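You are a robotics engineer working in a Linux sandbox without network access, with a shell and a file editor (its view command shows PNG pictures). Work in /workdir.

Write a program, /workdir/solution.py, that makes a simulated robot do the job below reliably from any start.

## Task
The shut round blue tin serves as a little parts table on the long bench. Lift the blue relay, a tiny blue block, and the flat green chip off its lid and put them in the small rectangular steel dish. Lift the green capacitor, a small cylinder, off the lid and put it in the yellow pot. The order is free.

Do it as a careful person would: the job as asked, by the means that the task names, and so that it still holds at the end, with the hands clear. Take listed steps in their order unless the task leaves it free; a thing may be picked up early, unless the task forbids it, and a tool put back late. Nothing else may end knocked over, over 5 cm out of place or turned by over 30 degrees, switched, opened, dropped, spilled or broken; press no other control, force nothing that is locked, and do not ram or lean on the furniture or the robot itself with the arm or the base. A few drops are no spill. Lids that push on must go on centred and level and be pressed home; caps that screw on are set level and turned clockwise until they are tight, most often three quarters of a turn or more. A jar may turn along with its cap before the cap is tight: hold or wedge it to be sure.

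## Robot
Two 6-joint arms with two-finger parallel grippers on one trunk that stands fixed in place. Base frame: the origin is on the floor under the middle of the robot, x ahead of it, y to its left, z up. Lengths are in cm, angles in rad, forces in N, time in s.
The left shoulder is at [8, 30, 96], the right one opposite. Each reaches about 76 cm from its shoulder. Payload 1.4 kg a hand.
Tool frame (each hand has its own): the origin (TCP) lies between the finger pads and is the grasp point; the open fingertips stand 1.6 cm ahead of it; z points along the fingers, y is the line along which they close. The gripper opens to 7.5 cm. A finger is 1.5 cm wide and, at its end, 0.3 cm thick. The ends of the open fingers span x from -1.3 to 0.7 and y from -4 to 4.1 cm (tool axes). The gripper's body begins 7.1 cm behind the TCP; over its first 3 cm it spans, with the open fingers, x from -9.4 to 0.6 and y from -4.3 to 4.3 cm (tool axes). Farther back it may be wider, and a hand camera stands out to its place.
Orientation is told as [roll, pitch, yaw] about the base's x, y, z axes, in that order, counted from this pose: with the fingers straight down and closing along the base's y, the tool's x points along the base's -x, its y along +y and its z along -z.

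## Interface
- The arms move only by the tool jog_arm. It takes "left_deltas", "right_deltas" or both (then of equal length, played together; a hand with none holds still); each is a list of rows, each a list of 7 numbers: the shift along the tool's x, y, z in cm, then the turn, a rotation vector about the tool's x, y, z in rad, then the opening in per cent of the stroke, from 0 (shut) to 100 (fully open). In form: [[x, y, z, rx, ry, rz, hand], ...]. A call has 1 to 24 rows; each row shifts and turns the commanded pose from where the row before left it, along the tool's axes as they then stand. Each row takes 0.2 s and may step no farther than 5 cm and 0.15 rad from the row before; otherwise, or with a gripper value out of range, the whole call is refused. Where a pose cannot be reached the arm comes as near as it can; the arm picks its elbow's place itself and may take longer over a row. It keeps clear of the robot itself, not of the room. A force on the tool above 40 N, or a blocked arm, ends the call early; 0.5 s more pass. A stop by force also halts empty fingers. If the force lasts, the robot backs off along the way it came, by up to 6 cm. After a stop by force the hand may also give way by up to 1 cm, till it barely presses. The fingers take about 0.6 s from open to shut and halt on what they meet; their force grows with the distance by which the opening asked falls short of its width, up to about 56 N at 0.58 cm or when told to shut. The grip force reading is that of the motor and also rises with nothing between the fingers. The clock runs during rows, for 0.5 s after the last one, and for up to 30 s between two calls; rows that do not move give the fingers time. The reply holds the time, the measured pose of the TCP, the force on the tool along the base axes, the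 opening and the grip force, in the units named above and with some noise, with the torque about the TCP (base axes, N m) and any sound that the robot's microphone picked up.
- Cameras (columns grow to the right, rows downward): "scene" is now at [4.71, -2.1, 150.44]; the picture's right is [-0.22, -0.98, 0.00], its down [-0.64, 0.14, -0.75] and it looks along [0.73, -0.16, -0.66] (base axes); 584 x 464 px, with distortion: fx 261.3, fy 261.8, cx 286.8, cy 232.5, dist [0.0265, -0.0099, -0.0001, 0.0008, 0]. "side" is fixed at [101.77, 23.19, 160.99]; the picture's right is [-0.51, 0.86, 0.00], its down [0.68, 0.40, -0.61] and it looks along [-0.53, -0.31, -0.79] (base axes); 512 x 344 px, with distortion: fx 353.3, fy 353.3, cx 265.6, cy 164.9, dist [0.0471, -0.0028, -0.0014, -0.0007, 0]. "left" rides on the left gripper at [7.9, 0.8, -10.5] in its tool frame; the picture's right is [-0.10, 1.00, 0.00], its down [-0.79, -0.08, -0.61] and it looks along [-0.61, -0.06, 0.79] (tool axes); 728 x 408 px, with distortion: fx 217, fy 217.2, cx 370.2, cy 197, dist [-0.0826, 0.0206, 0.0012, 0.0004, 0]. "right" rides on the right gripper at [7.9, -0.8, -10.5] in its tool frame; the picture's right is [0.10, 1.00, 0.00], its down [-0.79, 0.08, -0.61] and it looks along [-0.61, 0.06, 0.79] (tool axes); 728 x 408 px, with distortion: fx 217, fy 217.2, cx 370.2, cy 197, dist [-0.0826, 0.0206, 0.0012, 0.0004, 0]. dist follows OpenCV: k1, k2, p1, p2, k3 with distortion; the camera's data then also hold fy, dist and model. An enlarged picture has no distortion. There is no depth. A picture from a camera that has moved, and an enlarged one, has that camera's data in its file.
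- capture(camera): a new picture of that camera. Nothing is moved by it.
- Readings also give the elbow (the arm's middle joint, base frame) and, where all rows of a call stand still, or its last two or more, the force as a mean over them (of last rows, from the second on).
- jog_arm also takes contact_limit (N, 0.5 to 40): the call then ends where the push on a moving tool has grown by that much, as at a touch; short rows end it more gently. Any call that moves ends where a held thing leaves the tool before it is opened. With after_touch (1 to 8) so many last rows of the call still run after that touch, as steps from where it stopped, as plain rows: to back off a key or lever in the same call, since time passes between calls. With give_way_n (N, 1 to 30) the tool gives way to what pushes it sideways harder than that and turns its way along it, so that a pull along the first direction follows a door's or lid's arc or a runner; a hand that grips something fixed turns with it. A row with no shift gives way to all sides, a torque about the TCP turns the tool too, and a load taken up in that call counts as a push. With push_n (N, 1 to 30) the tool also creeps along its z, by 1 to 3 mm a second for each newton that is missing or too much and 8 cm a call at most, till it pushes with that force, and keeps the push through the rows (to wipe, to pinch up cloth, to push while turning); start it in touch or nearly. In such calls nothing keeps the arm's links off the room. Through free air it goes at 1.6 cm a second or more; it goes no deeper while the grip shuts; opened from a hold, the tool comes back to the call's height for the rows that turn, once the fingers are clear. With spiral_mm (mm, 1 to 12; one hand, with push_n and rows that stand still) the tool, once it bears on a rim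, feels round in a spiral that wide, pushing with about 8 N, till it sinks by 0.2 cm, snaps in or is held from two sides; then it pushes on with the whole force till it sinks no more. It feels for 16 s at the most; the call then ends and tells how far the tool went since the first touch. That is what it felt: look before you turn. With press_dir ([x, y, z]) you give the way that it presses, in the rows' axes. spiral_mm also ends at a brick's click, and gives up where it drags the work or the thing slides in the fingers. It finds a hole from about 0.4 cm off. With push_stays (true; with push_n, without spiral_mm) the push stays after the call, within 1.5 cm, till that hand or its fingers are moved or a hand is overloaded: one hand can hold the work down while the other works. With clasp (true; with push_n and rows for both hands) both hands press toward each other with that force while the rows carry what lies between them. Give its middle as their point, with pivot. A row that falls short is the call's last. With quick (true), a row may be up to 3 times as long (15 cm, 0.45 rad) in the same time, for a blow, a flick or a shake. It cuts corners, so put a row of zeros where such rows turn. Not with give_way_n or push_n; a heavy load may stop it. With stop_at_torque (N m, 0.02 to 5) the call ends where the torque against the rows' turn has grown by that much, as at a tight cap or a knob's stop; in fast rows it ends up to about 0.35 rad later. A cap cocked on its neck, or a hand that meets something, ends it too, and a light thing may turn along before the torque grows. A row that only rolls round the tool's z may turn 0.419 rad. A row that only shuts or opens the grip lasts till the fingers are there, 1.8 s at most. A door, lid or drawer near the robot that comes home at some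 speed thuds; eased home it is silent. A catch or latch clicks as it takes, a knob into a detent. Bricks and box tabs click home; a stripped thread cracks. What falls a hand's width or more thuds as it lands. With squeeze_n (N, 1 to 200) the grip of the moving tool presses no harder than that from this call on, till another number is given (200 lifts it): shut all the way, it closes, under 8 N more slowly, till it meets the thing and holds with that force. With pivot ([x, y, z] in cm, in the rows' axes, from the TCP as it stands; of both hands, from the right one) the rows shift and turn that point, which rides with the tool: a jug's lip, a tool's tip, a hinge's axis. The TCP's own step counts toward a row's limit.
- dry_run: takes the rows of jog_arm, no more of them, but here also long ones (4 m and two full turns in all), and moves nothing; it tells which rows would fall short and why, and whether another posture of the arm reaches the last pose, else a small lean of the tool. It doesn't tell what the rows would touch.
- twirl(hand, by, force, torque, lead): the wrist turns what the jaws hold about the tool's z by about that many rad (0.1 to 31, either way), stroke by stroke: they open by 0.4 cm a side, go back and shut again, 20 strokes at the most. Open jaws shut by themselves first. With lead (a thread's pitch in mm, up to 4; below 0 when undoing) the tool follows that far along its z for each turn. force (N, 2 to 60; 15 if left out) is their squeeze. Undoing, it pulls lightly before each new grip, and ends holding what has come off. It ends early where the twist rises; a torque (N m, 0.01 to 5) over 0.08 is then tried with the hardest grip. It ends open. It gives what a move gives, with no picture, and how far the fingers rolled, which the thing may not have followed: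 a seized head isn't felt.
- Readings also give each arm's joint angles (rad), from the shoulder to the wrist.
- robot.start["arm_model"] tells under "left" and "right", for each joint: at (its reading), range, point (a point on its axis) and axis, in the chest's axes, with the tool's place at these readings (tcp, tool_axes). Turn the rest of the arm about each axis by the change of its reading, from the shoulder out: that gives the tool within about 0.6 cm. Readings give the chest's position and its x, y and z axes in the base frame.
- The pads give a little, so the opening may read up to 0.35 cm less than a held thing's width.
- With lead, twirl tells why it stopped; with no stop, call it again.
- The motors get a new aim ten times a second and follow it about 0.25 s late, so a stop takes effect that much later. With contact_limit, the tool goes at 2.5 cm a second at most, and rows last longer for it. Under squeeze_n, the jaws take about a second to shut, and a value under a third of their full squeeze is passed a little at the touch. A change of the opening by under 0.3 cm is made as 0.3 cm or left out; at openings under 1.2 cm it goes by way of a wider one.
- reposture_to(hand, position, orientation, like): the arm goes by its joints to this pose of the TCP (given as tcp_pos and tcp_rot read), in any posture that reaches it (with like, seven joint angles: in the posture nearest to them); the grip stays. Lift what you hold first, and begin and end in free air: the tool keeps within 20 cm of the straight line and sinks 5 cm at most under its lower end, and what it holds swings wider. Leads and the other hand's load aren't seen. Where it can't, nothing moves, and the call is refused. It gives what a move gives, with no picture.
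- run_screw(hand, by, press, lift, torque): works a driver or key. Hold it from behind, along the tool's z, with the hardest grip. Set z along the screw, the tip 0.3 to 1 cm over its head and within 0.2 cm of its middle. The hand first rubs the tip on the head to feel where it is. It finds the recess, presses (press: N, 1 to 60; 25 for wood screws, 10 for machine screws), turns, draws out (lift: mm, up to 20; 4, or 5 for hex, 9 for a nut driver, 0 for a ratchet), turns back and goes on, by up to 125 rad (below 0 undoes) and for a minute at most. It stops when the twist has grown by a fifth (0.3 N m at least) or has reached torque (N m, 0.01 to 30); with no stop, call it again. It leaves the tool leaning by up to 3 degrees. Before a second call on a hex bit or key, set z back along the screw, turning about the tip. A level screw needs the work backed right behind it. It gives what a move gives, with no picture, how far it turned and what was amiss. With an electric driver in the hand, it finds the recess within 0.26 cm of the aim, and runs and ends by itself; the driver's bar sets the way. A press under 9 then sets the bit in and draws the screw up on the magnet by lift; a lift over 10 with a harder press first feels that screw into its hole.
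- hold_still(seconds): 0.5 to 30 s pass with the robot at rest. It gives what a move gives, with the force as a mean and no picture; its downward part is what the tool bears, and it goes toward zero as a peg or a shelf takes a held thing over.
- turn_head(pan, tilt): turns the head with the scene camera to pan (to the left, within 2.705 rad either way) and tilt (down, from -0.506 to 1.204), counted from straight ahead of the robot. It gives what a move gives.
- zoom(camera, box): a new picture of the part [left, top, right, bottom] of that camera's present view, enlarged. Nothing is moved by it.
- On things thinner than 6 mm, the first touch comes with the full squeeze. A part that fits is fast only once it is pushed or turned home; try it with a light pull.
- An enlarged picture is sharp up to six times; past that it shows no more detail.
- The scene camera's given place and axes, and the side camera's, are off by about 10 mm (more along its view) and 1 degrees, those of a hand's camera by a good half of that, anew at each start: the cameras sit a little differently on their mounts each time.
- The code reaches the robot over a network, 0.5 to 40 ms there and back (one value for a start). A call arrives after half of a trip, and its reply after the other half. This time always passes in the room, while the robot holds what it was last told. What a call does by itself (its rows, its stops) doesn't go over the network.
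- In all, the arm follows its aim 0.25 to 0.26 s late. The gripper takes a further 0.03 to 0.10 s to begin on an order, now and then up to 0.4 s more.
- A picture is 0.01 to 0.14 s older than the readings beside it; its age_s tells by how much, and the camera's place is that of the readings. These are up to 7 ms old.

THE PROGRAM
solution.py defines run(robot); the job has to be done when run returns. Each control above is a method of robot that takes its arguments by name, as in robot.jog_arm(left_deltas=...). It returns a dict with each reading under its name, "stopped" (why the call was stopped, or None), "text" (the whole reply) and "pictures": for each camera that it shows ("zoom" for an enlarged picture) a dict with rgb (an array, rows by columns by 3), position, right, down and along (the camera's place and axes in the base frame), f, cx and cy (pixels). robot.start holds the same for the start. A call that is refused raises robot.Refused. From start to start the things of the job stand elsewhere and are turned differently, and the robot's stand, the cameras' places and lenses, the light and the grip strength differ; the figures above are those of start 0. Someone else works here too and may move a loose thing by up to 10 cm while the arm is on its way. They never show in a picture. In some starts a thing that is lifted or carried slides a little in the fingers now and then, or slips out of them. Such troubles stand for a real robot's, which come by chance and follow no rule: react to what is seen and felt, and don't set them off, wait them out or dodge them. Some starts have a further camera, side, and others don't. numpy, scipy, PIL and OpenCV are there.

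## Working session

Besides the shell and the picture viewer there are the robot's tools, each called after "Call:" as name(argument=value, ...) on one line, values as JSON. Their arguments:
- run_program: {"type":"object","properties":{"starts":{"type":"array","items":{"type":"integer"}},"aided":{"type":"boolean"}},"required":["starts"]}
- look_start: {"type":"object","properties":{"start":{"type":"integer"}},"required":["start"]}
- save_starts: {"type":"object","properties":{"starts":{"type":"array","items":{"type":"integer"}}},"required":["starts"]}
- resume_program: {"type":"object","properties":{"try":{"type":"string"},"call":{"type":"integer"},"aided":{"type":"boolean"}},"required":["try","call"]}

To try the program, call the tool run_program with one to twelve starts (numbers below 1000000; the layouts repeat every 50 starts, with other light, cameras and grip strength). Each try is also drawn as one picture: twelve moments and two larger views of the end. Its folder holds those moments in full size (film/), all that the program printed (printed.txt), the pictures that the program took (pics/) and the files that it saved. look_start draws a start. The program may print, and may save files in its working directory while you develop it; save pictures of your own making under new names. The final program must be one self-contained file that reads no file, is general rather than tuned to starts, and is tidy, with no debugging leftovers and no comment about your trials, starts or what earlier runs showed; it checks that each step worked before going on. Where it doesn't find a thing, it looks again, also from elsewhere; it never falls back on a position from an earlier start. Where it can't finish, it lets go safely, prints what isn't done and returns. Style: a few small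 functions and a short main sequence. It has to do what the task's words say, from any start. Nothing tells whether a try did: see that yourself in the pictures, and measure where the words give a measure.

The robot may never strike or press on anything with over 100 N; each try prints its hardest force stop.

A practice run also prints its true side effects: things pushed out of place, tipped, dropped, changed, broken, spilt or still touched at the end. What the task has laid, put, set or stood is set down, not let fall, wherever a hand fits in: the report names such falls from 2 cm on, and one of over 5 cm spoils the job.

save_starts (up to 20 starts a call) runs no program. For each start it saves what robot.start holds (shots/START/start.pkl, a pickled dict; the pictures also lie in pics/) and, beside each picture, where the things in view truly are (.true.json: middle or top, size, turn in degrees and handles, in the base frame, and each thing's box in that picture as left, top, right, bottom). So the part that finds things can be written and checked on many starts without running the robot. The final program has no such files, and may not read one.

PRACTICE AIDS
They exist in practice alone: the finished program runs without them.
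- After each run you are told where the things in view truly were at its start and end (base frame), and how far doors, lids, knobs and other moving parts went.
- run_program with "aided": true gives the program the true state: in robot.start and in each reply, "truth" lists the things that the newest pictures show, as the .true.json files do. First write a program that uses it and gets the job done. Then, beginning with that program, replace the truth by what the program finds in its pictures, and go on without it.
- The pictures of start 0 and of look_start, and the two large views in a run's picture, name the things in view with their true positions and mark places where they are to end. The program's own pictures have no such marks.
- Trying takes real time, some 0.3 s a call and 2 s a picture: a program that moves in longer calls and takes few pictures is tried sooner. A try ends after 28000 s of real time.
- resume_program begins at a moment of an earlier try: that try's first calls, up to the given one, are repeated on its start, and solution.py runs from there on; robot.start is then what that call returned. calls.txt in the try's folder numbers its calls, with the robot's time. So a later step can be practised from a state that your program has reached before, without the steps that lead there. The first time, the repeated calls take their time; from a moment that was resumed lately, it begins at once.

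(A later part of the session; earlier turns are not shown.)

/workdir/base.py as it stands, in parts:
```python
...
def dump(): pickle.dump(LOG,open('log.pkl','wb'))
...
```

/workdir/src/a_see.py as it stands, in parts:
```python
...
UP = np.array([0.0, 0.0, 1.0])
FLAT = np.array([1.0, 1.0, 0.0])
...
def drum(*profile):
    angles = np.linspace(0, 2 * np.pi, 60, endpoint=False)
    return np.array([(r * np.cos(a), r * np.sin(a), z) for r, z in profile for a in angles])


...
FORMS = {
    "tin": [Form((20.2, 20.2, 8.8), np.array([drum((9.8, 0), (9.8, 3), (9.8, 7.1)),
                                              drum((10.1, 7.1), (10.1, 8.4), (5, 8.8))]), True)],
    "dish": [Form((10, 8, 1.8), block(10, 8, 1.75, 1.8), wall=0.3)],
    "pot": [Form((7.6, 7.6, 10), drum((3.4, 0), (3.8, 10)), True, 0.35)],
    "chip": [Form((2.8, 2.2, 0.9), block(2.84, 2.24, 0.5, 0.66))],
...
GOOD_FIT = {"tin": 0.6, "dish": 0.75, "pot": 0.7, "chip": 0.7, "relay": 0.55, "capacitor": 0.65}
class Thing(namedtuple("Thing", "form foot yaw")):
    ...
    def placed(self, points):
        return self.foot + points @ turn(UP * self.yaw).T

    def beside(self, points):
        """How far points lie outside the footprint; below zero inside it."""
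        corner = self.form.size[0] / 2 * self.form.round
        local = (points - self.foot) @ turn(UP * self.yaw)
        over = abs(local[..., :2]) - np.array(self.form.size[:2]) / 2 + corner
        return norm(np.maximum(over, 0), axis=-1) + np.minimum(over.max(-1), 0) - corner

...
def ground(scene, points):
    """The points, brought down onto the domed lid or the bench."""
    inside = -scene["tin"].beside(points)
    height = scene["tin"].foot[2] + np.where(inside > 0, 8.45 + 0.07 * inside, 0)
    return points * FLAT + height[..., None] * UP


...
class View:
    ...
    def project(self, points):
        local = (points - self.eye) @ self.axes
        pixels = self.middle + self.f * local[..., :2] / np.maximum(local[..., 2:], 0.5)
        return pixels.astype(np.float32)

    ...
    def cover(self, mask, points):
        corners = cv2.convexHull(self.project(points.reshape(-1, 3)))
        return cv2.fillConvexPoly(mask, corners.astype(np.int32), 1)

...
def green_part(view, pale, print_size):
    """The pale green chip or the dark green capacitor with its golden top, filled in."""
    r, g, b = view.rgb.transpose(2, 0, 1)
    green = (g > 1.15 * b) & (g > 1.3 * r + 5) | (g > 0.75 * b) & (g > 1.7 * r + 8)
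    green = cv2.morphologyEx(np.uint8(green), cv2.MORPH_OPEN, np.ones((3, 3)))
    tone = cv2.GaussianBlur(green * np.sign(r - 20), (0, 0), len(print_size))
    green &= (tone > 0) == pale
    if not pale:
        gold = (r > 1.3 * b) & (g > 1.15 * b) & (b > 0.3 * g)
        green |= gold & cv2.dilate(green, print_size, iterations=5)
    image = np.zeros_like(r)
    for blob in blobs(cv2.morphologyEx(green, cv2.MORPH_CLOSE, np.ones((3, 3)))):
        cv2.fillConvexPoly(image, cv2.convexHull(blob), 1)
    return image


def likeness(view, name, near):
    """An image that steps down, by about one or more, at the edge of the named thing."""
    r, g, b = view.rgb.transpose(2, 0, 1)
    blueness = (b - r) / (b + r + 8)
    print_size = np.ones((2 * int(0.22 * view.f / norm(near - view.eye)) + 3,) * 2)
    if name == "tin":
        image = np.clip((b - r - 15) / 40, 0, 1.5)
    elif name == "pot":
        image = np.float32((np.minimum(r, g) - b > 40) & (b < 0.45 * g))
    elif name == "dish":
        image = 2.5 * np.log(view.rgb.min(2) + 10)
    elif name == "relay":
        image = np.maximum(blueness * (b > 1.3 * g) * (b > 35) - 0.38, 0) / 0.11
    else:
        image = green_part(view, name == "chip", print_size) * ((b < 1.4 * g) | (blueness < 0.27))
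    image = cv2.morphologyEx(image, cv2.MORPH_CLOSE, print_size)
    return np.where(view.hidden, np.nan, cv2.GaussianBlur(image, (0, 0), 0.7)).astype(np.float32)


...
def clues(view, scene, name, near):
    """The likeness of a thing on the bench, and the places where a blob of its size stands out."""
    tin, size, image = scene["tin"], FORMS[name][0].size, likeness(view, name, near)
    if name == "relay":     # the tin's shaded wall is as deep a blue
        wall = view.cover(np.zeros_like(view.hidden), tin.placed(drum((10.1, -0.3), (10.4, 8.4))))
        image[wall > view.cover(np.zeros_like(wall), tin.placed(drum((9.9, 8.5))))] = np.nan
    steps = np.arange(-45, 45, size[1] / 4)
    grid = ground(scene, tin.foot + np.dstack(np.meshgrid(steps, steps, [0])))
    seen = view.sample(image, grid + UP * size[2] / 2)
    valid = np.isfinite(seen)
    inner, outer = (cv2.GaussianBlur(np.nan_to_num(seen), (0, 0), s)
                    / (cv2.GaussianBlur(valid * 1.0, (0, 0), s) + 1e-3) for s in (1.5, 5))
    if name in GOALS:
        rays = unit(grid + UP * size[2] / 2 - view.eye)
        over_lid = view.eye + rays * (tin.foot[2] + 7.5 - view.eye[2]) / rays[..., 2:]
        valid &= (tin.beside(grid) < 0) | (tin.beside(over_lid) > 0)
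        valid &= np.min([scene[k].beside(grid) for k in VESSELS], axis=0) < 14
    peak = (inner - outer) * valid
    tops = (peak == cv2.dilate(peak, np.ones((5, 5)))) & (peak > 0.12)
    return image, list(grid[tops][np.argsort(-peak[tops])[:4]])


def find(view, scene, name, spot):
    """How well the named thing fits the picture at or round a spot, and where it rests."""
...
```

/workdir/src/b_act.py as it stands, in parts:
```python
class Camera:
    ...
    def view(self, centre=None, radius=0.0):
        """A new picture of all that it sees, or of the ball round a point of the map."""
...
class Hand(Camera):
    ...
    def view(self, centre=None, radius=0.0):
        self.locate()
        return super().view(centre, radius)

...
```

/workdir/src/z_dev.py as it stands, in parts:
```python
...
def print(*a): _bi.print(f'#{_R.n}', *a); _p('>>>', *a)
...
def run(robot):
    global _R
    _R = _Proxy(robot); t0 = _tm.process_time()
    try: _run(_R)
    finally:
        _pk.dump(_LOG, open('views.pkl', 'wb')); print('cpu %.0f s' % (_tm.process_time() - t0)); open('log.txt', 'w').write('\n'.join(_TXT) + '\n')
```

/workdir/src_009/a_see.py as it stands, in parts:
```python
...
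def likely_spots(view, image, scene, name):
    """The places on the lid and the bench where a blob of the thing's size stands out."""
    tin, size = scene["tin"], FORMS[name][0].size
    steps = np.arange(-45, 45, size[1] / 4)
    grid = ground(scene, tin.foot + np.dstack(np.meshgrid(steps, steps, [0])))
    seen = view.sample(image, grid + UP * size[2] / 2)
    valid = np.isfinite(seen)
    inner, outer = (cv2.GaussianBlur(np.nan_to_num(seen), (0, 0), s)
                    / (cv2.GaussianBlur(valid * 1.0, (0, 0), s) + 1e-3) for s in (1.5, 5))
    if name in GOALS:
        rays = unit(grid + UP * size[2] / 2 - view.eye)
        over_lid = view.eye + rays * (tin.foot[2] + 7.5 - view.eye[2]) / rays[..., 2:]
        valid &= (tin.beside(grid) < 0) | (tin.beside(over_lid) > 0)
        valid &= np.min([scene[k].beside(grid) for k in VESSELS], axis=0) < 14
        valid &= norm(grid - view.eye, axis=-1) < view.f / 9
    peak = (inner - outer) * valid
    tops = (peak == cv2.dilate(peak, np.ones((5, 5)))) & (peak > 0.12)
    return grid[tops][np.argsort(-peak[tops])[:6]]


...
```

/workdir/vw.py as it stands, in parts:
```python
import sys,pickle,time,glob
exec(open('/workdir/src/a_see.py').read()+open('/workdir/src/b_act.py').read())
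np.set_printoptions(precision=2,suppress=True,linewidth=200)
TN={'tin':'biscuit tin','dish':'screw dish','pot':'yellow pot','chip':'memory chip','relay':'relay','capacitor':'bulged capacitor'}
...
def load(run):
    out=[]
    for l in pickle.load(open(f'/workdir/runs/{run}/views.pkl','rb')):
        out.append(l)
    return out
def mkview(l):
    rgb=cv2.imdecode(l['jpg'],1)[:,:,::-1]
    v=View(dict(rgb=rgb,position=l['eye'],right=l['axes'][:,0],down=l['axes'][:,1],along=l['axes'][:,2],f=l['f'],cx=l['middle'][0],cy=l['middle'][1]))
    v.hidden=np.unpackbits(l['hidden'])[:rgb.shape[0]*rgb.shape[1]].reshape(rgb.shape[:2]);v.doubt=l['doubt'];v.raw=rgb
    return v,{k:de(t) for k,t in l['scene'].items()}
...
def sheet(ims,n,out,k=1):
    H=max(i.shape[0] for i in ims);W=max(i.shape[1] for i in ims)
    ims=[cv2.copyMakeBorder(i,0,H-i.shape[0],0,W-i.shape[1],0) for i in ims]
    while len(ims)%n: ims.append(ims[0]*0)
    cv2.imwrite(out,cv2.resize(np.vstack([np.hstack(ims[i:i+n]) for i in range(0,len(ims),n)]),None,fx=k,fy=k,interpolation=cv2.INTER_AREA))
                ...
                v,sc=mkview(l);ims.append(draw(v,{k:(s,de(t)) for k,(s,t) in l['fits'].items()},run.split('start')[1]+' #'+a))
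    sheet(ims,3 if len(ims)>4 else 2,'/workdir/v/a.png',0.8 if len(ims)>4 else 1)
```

```bash
cd /workdir && python - <<'E'
s=open('src/a_see.py').read()
def rep(a,b):
    global s
    assert a in s,a
    s=s.replace(a,b)
rep('''    tone = cv2.GaussianBlur(green * np.sign(r - 20), (0, 0), len(print_size))
    green &= (tone > 0) == pale
''','''    tone = np.sign(r - 0.08 * g - 5 if pale else 9 + 0.12 * g - r)
    green &= cv2.GaussianBlur(green * tone, (0, 0), len(print_size)) > 0
''')
rep("def likeness(view, name, near):","def likeness(view, name, near, backdrop=0.38):")
rep('''        image = np.maximum(blueness * (b > 1.3 * g) * (b > 35) - 0.38, 0) / 0.11
''','''        image = (np.minimum(blueness, 3 * (b - g) / (b + g + 8)) * (b > 30) - backdrop).clip(0) / 0.11
''')
rep('''    tin, size, image = scene["tin"], FORMS[name][0].size, likeness(view, name, near)
    if name == "relay":     # the tin's shaded wall is as deep a blue
        wall = view.cover(np.zeros_like(view.hidden), tin.placed(drum((10.1, -0.3), (10.4, 8.4))))
        image[wall > view.cover(np.zeros_like(wall), tin.placed(drum((9.9, 8.5))))] = np.nan
''','''    tin, size = scene["tin"], FORMS[name][0].size
    on_lid = tin.beside(near) < 0
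    image = likeness(view, name, near, 0.38 if on_lid else 0.15)
    if name == "relay":     # the tin's shaded wall is as deep a blue
        wall = view.cover(np.zeros_like(view.hidden), tin.placed(drum((10.1, -0.3), (10.4, 8.4))))
        image[wall > on_lid * view.cover(np.zeros_like(wall), tin.placed(drum((9.9, 8.5))))] = np.nan
''')
open('src/a_see.py','w').write(s)
E
cat > t11.py <<'E'
exec(open('vw.py').read().split("if __name__")[0])
from multiprocessing import Pool
name=sys.argv[1]; runs=sorted(r[5:] for a in sys.argv[2:] for r in glob.glob('runs/'+a))
def true_foot(l,sc,name):
    t=l['truth'].get(TN[name]); tin=l['truth'][TN['tin']]
    if name!='capacitor' and 'dish' in sc and t['centre'][2]<82: return ground(sc,sc['dish'].foot+np.array(t['centre'])-l['truth'][TN['dish']]['centre'])
    return ground(sc,sc['tin'].foot+np.array(t['centre'])-np.array(tin['centre']))
def job(run):
  out=[]
  for l in load(run):
    if name not in l['fits']: continue
    v,sc=mkview(l); c=true_foot(l,sc,name)
    s,t=find(v,sc,name,l['spot'])
    if t is None: continue
    m=v.cover(np.zeros_like(v.hidden),t.placed(t.form.points))>0
    im=clues(v,sc,name,l['spot'])[0]
    fill=np.mean(im[m&np.isfinite(im)]>0.1) if (m&np.isfinite(im)).any() else 0
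    out.append((run,l['n'],name,norm((l['spot']-c)*FLAT)<2.5,s,norm((t.foot-c)*FLAT),t.form.size[2],l['fits'][name][0],(t.form.size,t.foot,t.yaw),fill,c[2]-sc['tin'].foot[2]>5,l['eye'][2]>140))
  return out
with Pool(2) as P: res=sum(P.map(job,runs,1),[])
pickle.dump(res,open('v/res.pkl','wb'))
f=lambda r:f'{r[0].split("start")[1]}#{r[1]}:{r[4]:.2f}/{r[9]:.2f}'
for lid in (1,0):
  for head in (1,0):
    T=[r for r in res if r[3] and r[5]<1.3 and r[10]==lid and r[11]==head]
    if T: print('lid' if lid else 'off','head' if head else 'hand',len(T),'score',np.percentile([r[4] for r in T],[0,5,25,50,90]),'was',np.percentile([r[7] for r in T],[0,5,25,50,90]),'fill',np.percentile([r[9] for r in T],[0,5,50]),'other form',sum(r[6]!=FORMS[name][0].size[2] for r in T),'\n    low',*[f(r) for r in T if r[4]<GOOD_FIT[name]+0.05])
print('false',*[f(r)+f'({r[5]:.1f})' for r in sorted(res,key=lambda r:-r[4]) if r[5]>=1.3 and r[4]>0.35])
print('missed',*[f(r) for r in res if r[3] and r[5]>=1.3])
E
time python t11.py relay '01[01]_start*'; python t11.py chip '01[01]_start*'; python t11.py capacitor '01[01]_start*'
```

```text
lid head 35 score [0.7  0.78 0.82 0.84 0.89] was [0.7  0.78 0.82 0.84 0.89] fill [1. 1. 1.] other form 1 
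    low
lid hand 94 score [0.67 0.75 0.8  0.86 0.91] was [0.67 0.75 0.8  0.86 0.91] fill [0.94 0.98 1.  ] other form 0 
    low
off head 35 score [0.73 0.75 0.81 0.87 0.92] was [0.42 0.44 0.65 0.73 0.87] fill [0.95 0.97 1.  ] other form 1 
    low
off hand 20 score [0.   0.51 0.64 0.67 0.76] was [0.21 0.39 0.56 0.62 0.74] fill [0.   0.93 0.99] other form 0 
    low 7#114:0.57/0.98 7#117:0.54/0.99 7#122:0.00/0.00 7#176:0.53/0.99
false 7#125:0.47/0.53(23.6) 7#115:0.41/0.52(20.9) 7#118:0.36/0.52(20.9)
missed
lid head 26 score [0.79 0.79 0.85 0.89 0.93] was [0.79 0.79 0.85 0.89 0.93] fill [0.98 0.99 1.  ] other form 0 
    low
lid hand 77 score [0.68 0.84 0.94 0.95 0.96] was [0.15 0.37 0.9  0.94 0.96] fill [0.93 0.96 0.99] other form 0 
    low 9#48:0.68/0.99 9#49:0.68/0.99
off head 45 score [0.65 0.68 0.77 0.82 0.89] was [0.65 0.68 0.77 0.82 0.89] fill [0.94 0.95 0.99] other form 0 
    low 1#109:0.65/0.94 1#148:0.66/0.95 1#149:0.67/0.95 10#240:0.71/0.99 3#111:0.72/0.99 3#164:0.71/0.99 3#213:0.71/0.99 3#264:0.72/0.99 3#317:0.73/0.99
off hand 29 score [0.   0.   0.64 0.84 0.94] was [0.   0.   0.75 0.9  0.97] fill [0. 0. 1.] other form 0 
    low 13#90:0.70/0.97 3#90:0.00/0.00 4#358:0.00/0.00 4#364:0.00/0.00 4#408:0.34/0.98 4#415:0.33/0.98 6#89:0.61/1.00 6#90:0.59/1.00 6#99:0.64/1.00
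false 1#154:0.82/1.00(2.4) 10#87:0.71/0.74(15.5)
missed 1#154:0.82/1.00
lid head 51 score [0.73 0.78 0.81 0.84 0.9 ] was [0.74 0.79 0.82 0.85 0.9 ] fill [0.91 0.91 0.93] other form 0 
    low
lid hand 130 score [0.35 0.7  0.88 0.91 0.94] was [0.35 0.69 0.88 0.91 0.94] fill [0.61 0.95 0.97] other form 0 
    low 0#27:0.67/0.98 0#29:0.58/0.99 1#29:0.68/0.97 4#57:0.65/0.99 4#58:0.64/0.98 5#123:0.63/0.96 5#124:0.35/0.61
off head 10 score [0. 0. 0. 0. 0.] was [0. 0. 0. 0. 0.] fill [0. 0. 0.] other form 0 
    low 1#151:0.00/0.00 10#137:0.00/0.00 10#153:0.00/0.00 10#242:0.00/0.00 12#139:0.00/0.00 13#147:0.00/0.00 6#160:0.00/0.00 7#171:0.00/0.00 8#148:0.00/0.00 9#166:0.00/0.00
false 5#122:0.47/0.86(3.9)
missed 0#151:0.00/0.00 2#138:0.00/0.00 5#122:0.47/0.86
real	0m37.987s
user	1m10.963s
sys	0m0.445s
```

```bash
cd /workdir && cat > vl.py <<'E'
exec(open('/workdir/vw.py').read().split("if __name__")[0])
ims=[];name=sys.argv[1]
for a in sys.argv[2:]:
    if 'start' in a: L=load(a);run=a;continue
    l=[l for l in L if l['n']==int(a)][0];v,sc=mkview(l);im,_=clues(v,sc,name,l['spot']);s,t=find(v,sc,name,l['spot'])
    p=(t.foot if t and s>0.3 else l['spot'])+UP*FORMS[name][0].size[2]/2
    c=v.project(p);h=int((max(FORMS[name][0].size)*0.7+1)*v.f/norm(p-v.eye));k=140/h
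    def crop(a):
        a=cv2.warpAffine(a,np.float32([[k,0,140-k*c[0]],[0,k,140-k*c[1]]]),(280,280))
        if t: cv2.polylines(a,[(((cv2.convexHull(v.project(t.placed(t.form.points)))-c)*k+140)*16).astype(np.int32)],True,(0,0,255),1,cv2.LINE_AA,4)
        return a
    A=crop(np.ascontiguousarray(v.raw[:,:,::-1]));cv2.putText(A,f'{run.split("start")[1]}#{a} {s:.2f}',(3,16),0,0.55,(0,255,255),2)
    ims.append(np.vstack([A,crop(cv2.cvtColor(np.uint8(np.nan_to_num(im/max(1,np.nanmax(im)),nan=0.3).clip(0,1)*240),cv2.COLOR_GRAY2BGR))]))
sheet(ims,min(6,len(ims)),'/workdir/v/a.png')
E
python vl.py chip 011_start1 109 154 011_start6 89 011_start13 90 011_start10 87 011_start9 48
```

```text
(no output)
```

View /workdir/v/a.png

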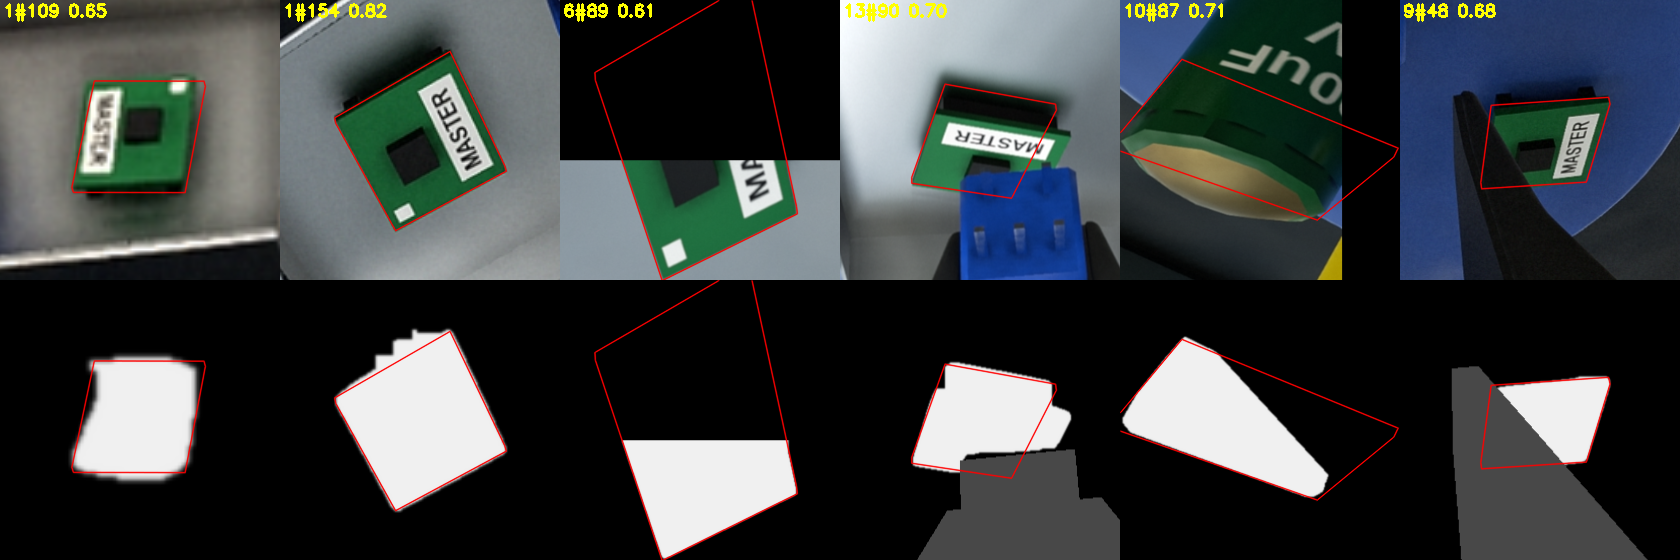

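```bash
cd /workdir && cat src/a_see.py
```

```text
"""Moves the relay and the chip from the tin's lid to the dish, and the capacitor to the pot.

The head camera makes a map of the bench. A hand finds its own place in that map from the tin's
outline, and homes in on its target with its own camera. Lengths are in cm, angles in rad.
"""
from collections import namedtuple
from itertools import product

import cv2
import numpy as np
from numpy.linalg import norm
from scipy.spatial.transform import Rotation

UP = np.array([0.0, 0.0, 1.0])
FLAT = np.array([1.0, 1.0, 0.0])
DOWN = np.diag([-1.0, 1.0, -1.0])       # tool axes with the fingers straight down
TIP = np.array([0.6, 0.0, 1.6])         # between the fingertips' leading corners, in tool axes


class Trouble(Exception):
    """A step did not work."""


def unit(v):
    return v / norm(v, axis=-1, keepdims=True)


def turn(vector):
    return Rotation.from_rotvec(vector).as_matrix()


def block(length, width, low, high):
    return np.array(list(product((-length / 2, length / 2), (-width / 2, width / 2), (low, high))))


def drum(*profile):
    angles = np.linspace(0, 2 * np.pi, 60, endpoint=False)
    return np.array([(r * np.cos(a), r * np.sin(a), z) for r, z in profile for a in angles])


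# ---------------------------------------------------------------- the things

# One way in which a thing can rest: its size, and the points that span its coloured outline.
Form = namedtuple("Form", "size points round wall", defaults=(False, 0))
CAN = drum((0.76, 0), (0.76, 2.55), (0.6, 2.7))
FORMS = {
    "tin": [Form((20.2, 20.2, 8.8), np.array([drum((9.8, 0), (9.8, 3), (9.8, 7.1)),
                                              drum((10.1, 7.1), (10.1, 8.4), (5, 8.8))]), True)],
    "dish": [Form((10, 8, 1.8), block(10, 8, 1.75, 1.8), wall=0.3)],
    "pot": [Form((7.6, 7.6, 10), drum((3.4, 0), (3.8, 10)), True, 0.35)],
    "chip": [Form((2.8, 2.2, 0.9), block(2.84, 2.24, 0.5, 0.66))],
    "relay": [Form(size, block(*size[:2], 0, size[2]))
              for size in ((2.7, 1.55, 1.95), (2.7, 1.95, 1.55), (1.95, 1.55, 2.7))],
    "capacitor": [Form((1.5, 1.5, 2.8), CAN, True),
                  Form((2.7, 1.5, 1.5), CAN[:, ::-1] + (-1.35, 0, 0.74))],
}
KNOB = Form((2.4, 2.4, 10.5), None, True)
VESSELS = ("tin", "dish", "pot")
GOALS = {"chip": "dish", "relay": "dish", "capacitor": "pot"}
# The share of its outline that a picture has to bear out. The relay is nearly the lid's colour.
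GOOD_FIT = {"tin": 0.6, "dish": 0.75, "pot": 0.7, "chip": 0.7, "relay": 0.55, "capacitor": 0.65}


class Thing(namedtuple("Thing", "form foot yaw")):
    """A form that stands at a place in the map."""

    def placed(self, points):
        return self.foot + points @ turn(UP * self.yaw).T

    def beside(self, points):
        """How far points lie outside the footprint; below zero inside it."""
        corner = self.form.size[0] / 2 * self.form.round
        local = (points - self.foot) @ turn(UP * self.yaw)
        over = abs(local[..., :2]) - np.array(self.form.size[:2]) / 2 + corner
        return norm(np.maximum(over, 0), axis=-1) + np.minimum(over.max(-1), 0) - corner

    def distance(self, points):
        side, wall = self.beside(points), self.form.wall
        if wall:
            side = abs(side + wall / 2) - wall / 2
        return np.maximum(side, points[..., 2] - self.foot[2] - self.form.size[2])


def ground(scene, points):
    """The points, brought down onto the domed lid or the bench."""
    inside = -scene["tin"].beside(points)
    height = scene["tin"].foot[2] + np.where(inside > 0, 8.45 + 0.07 * inside, 0)
    return points * FLAT + height[..., None] * UP


# ---------------------------------------------------------------- seeing

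class View:
    """An undistorted picture, with its camera's place in the map."""

    def __init__(self, picture):
        self.rgb = cv2.GaussianBlur(picture["rgb"].astype(np.float32), (0, 0), 0.8)
        self.eye = np.array(picture["position"], float)
        self.axes = np.column_stack([picture["right"], picture["down"], picture["along"]])
        self.f, self.middle = picture["f"], np.array([picture["cx"], picture["cy"]])
        self.hidden = np.zeros(self.rgb.shape[:2], np.uint8)
        self.doubt = 0.3        # how far the camera's height above the ground may be off

    def project(self, points):
        local = (points - self.eye) @ self.axes
        pixels = self.middle + self.f * local[..., :2] / np.maximum(local[..., 2:], 0.5)
        return pixels.astype(np.float32)

    def ray(self, pixel):
        return self.axes @ np.append((pixel - self.middle) / self.f, 1)

    def sample(self, image, grid):
        return cv2.remap(image, self.project(grid), None, cv2.INTER_LINEAR, borderValue=np.nan)

    def cover(self, mask, points):
        corners = cv2.convexHull(self.project(points.reshape(-1, 3)))
        return cv2.fillConvexPoly(mask, corners.astype(np.int32), 1)

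    def outline(self, points, count=100):
        """Spots spread over the silhouette of one or more convex bodies, and outward normals."""
        if points.ndim == 3:
            spots, normals = np.hstack([self.outline(body, count) for body in points])
            hulls = [cv2.convexHull(self.project(body)) for body in points]
            outer = [all(cv2.pointPolygonTest(hull, pixel, True) < 0.5 for hull in hulls)
                     for pixel in self.project(spots).tolist()]
            return spots[outer], normals[outer]
        ring = points[cv2.convexHull(self.project(points), returnPoints=False)[:, 0]]
        edges = np.roll(ring, -1, axis=0) - ring
        ends = np.append(0, np.cumsum(norm(edges, axis=1)))
        where = np.interp((np.arange(count) + 0.5) / count * ends[-1], ends, np.arange(len(ends)))
        k = where.astype(int)
        spots = ring[k] + edges[k] * (where - k)[:, None]
        return spots, unit(np.cross(edges[k], spots - self.eye))


def blobs(mask):
    found = cv2.findContours(mask.astype(np.uint8), cv2.RETR_EXTERNAL, cv2.CHAIN_APPROX_NONE)[0]
    return sorted(found, key=cv2.contourArea, reverse=True)


def green_part(view, pale, print_size):
    """The pale green chip or the dark green capacitor with its golden top, filled in."""
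    r, g, b = view.rgb.transpose(2, 0, 1)
    green = (g > 1.15 * b) & (g > 1.3 * r + 5) | (g > 0.75 * b) & (g > 1.7 * r + 8)
    green = cv2.morphologyEx(np.uint8(green), cv2.MORPH_OPEN, np.ones((3, 3)))
    tone = np.sign(r - 0.08 * g - 5 if pale else 9 + 0.12 * g - r)
    green &= cv2.GaussianBlur(green * tone, (0, 0), len(print_size)) > 0
    if not pale:
        gold = (r > 1.3 * b) & (g > 1.15 * b) & (b > 0.3 * g)
        green |= gold & cv2.dilate(green, print_size, iterations=5)
    image = np.zeros_like(r)
    for blob in blobs(cv2.morphologyEx(green, cv2.MORPH_CLOSE, np.ones((3, 3)))):
        cv2.fillConvexPoly(image, cv2.convexHull(blob), 1)
    return image


def likeness(view, name, near, backdrop=0.38):
    """An image that steps down, by about one or more, at the edge of the named thing."""
    r, g, b = view.rgb.transpose(2, 0, 1)
    blueness = (b - r) / (b + r + 8)
    print_size = np.ones((2 * int(0.22 * view.f / norm(near - view.eye)) + 3,) * 2)
    if name == "tin":
        image = np.clip((b - r - 15) / 40, 0, 1.5)
    elif name == "pot":
        image = np.float32((np.minimum(r, g) - b > 40) & (b < 0.45 * g))
    elif name == "dish":
        image = 2.5 * np.log(view.rgb.min(2) + 10)
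    elif name == "relay":
        image = (np.minimum(blueness, 3 * (b - g) / (b + g + 8)) * (b > 30) - backdrop).clip(0) / 0.11
    else:
        image = green_part(view, name == "chip", print_size) * ((b < 1.4 * g) | (blueness < 0.27))
    image = cv2.morphologyEx(image, cv2.MORPH_CLOSE, print_size)
    return np.where(view.hidden, np.nan, cv2.GaussianBlur(image, (0, 0), 0.7)).astype(np.float32)


def edge_offsets(view, image, spots, normals, reach, grain):
    """How far along its normal each spot lies from an edge; which have one; which are in sight."""
    offsets = grain * np.arange(-reach - 1, reach + 1.1, 0.5)
    profile = view.sample(image, spots[:, None] + offsets[:, None] * normals[:, None])
    step, offsets = profile[:, :-4] - profile[:, 4:], offsets[2:-2]
    in_sight = np.isfinite(step[:, 2 * reach])
    step = np.nan_to_num(step).clip(0)
    best = np.argmax(np.tanh(2 * step) * np.exp(-(offsets / reach / grain) ** 2 / 2), axis=1)
    peak = step ** 2 * (abs(offsets - offsets[best, None]) < 2.1 * grain)
    return peak @ offsets / (peak.sum(1) + 1e-9), in_sight & (peak.max(1) > 0.2), in_sight


def fit(view, image, points, pivot, spread, reach, least=0.4):
    """Shifts and turns a body about a pivot, within about `spread`, onto the image's edges.

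    Gives the shift, the turn and the share of its outline that the edges bear out. Of the
    outline, what is in sight counts, but no less than the share `least`.
    """
    cloud = points.reshape(-1, 3)
    grain = max(0.06 if np.ptp(cloud[:, 0]) < 5 else 0.13, 1.2 * norm(cloud.mean(0) - view.eye) / view.f)
    stiffness, change = np.diag((3 * grain / np.array(spread)) ** 2), np.zeros(6)
    for width in np.ceil(np.geomspace(max(reach / grain, 3), 3, 7)).astype(int):
        centre = pivot + change[:3]
        spots, normals = view.outline(centre + (points - pivot) @ turn(change[3:]).T)
        miss, found, in_sight = edge_offsets(view, image, spots, normals, width, grain)
        slopes, update = np.hstack([normals, np.cross(spots - centre, normals)]), np.zeros(6)
        for _ in range(3):
            weighted = slopes.T * found / (1 + ((miss - slopes @ update) / grain / width * 3) ** 2)
            update = np.linalg.solve(weighted @ slopes + stiffness,
                                     weighted @ miss - stiffness @ change)
        change += update
    agree = found * np.exp(-((miss - slopes @ update) / grain) ** 2 / 2)
    score = agree.sum() / max(in_sight.sum(), least * len(spots))
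    return change[:3], change[3:], score - 0.01 * norm(change / spread) ** 2


def find_tin(view):
    """The tin, anywhere in the picture, or None."""
    form, tries = FORMS["tin"][0], [(GOOD_FIT["tin"], None)]
    image = likeness(view, "tin", view.eye + 80 * view.axes[:, 2])
    for blob in blobs(image > 0.8)[:4]:
        left, top, width, height = cv2.boundingRect(blob)
        ray = view.ray(np.array([left + width / 2, top + height / 2]))
        foot = view.eye + ray * view.f * form.size[0] / width - UP * form.size[2] / 2
        if norm(foot - view.eye) < 130:
            shift, _, score = fit(view, image, foot + form.points, foot, [8] * 3 + [0.005] * 3, 3)
            tries.append((score, Thing(form, foot + shift, 0.0)))
    return max(tries, key=lambda t: t[0])[1]


def clues(view, scene, name, near):
    """The likeness of a thing on the bench, and the places where a blob of its size stands out."""
    tin, size = scene["tin"], FORMS[name][0].size
    on_lid = tin.beside(near) < 0
    image = likeness(view, name, near, 0.38 if on_lid else 0.15)
    if name == "relay":     # the tin's shaded wall is as deep a blue
        wall = view.cover(np.zeros_like(view.hidden), tin.placed(drum((10.1, -0.3), (10.4, 8.4))))
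        image[wall > on_lid * view.cover(np.zeros_like(wall), tin.placed(drum((9.9, 8.5))))] = np.nan
    steps = np.arange(-45, 45, size[1] / 4)
    grid = ground(scene, tin.foot + np.dstack(np.meshgrid(steps, steps, [0])))
    seen = view.sample(image, grid + UP * size[2] / 2)
    valid = np.isfinite(seen)
    inner, outer = (cv2.GaussianBlur(np.nan_to_num(seen), (0, 0), s)
                    / (cv2.GaussianBlur(valid * 1.0, (0, 0), s) + 1e-3) for s in (1.5, 5))
    if name in GOALS:
        rays = unit(grid + UP * size[2] / 2 - view.eye)
        over_lid = view.eye + rays * (tin.foot[2] + 7.5 - view.eye[2]) / rays[..., 2:]
        valid &= (tin.beside(grid) < 0) | (tin.beside(over_lid) > 0)
        valid &= np.min([scene[k].beside(grid) for k in VESSELS], axis=0) < 14
    peak = (inner - outer) * valid
    tops = (peak == cv2.dilate(peak, np.ones((5, 5)))) & (peak > 0.12)
    return image, list(grid[tops][np.argsort(-peak[tops])[:4]])


def find(view, scene, name, spot):
    """How well the named thing fits the picture at or round a spot, and where it rests."""
    (image, feet), width = clues(view, scene, name, spot), FORMS[name][0].size[1]
    tries = []
    for foot, (rank, form) in product([spot, *feet], enumerate(FORMS[name])):
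        for yaw in [0] if form.round else np.arange(0, 3, np.pi / 6):
            spread = [width, width, view.doubt, 0.05, 0.05, 0.001 if form.round else 0.5]
            shift, twist, score = fit(view, image, Thing(form, foot, yaw).placed(form.points), foot,
                                      spread, 0.45 * width, 0.5 if name == "pot" else 0.75)
            if abs(ground(scene, foot + shift) - foot)[2] < 1:
                tries.append((score - 0.15 * (rank > 0), score, Thing(form, foot + shift, yaw + twist[2])))
    return max(tries, key=lambda t: t[0], default=(0, 0, None))[1:]
```

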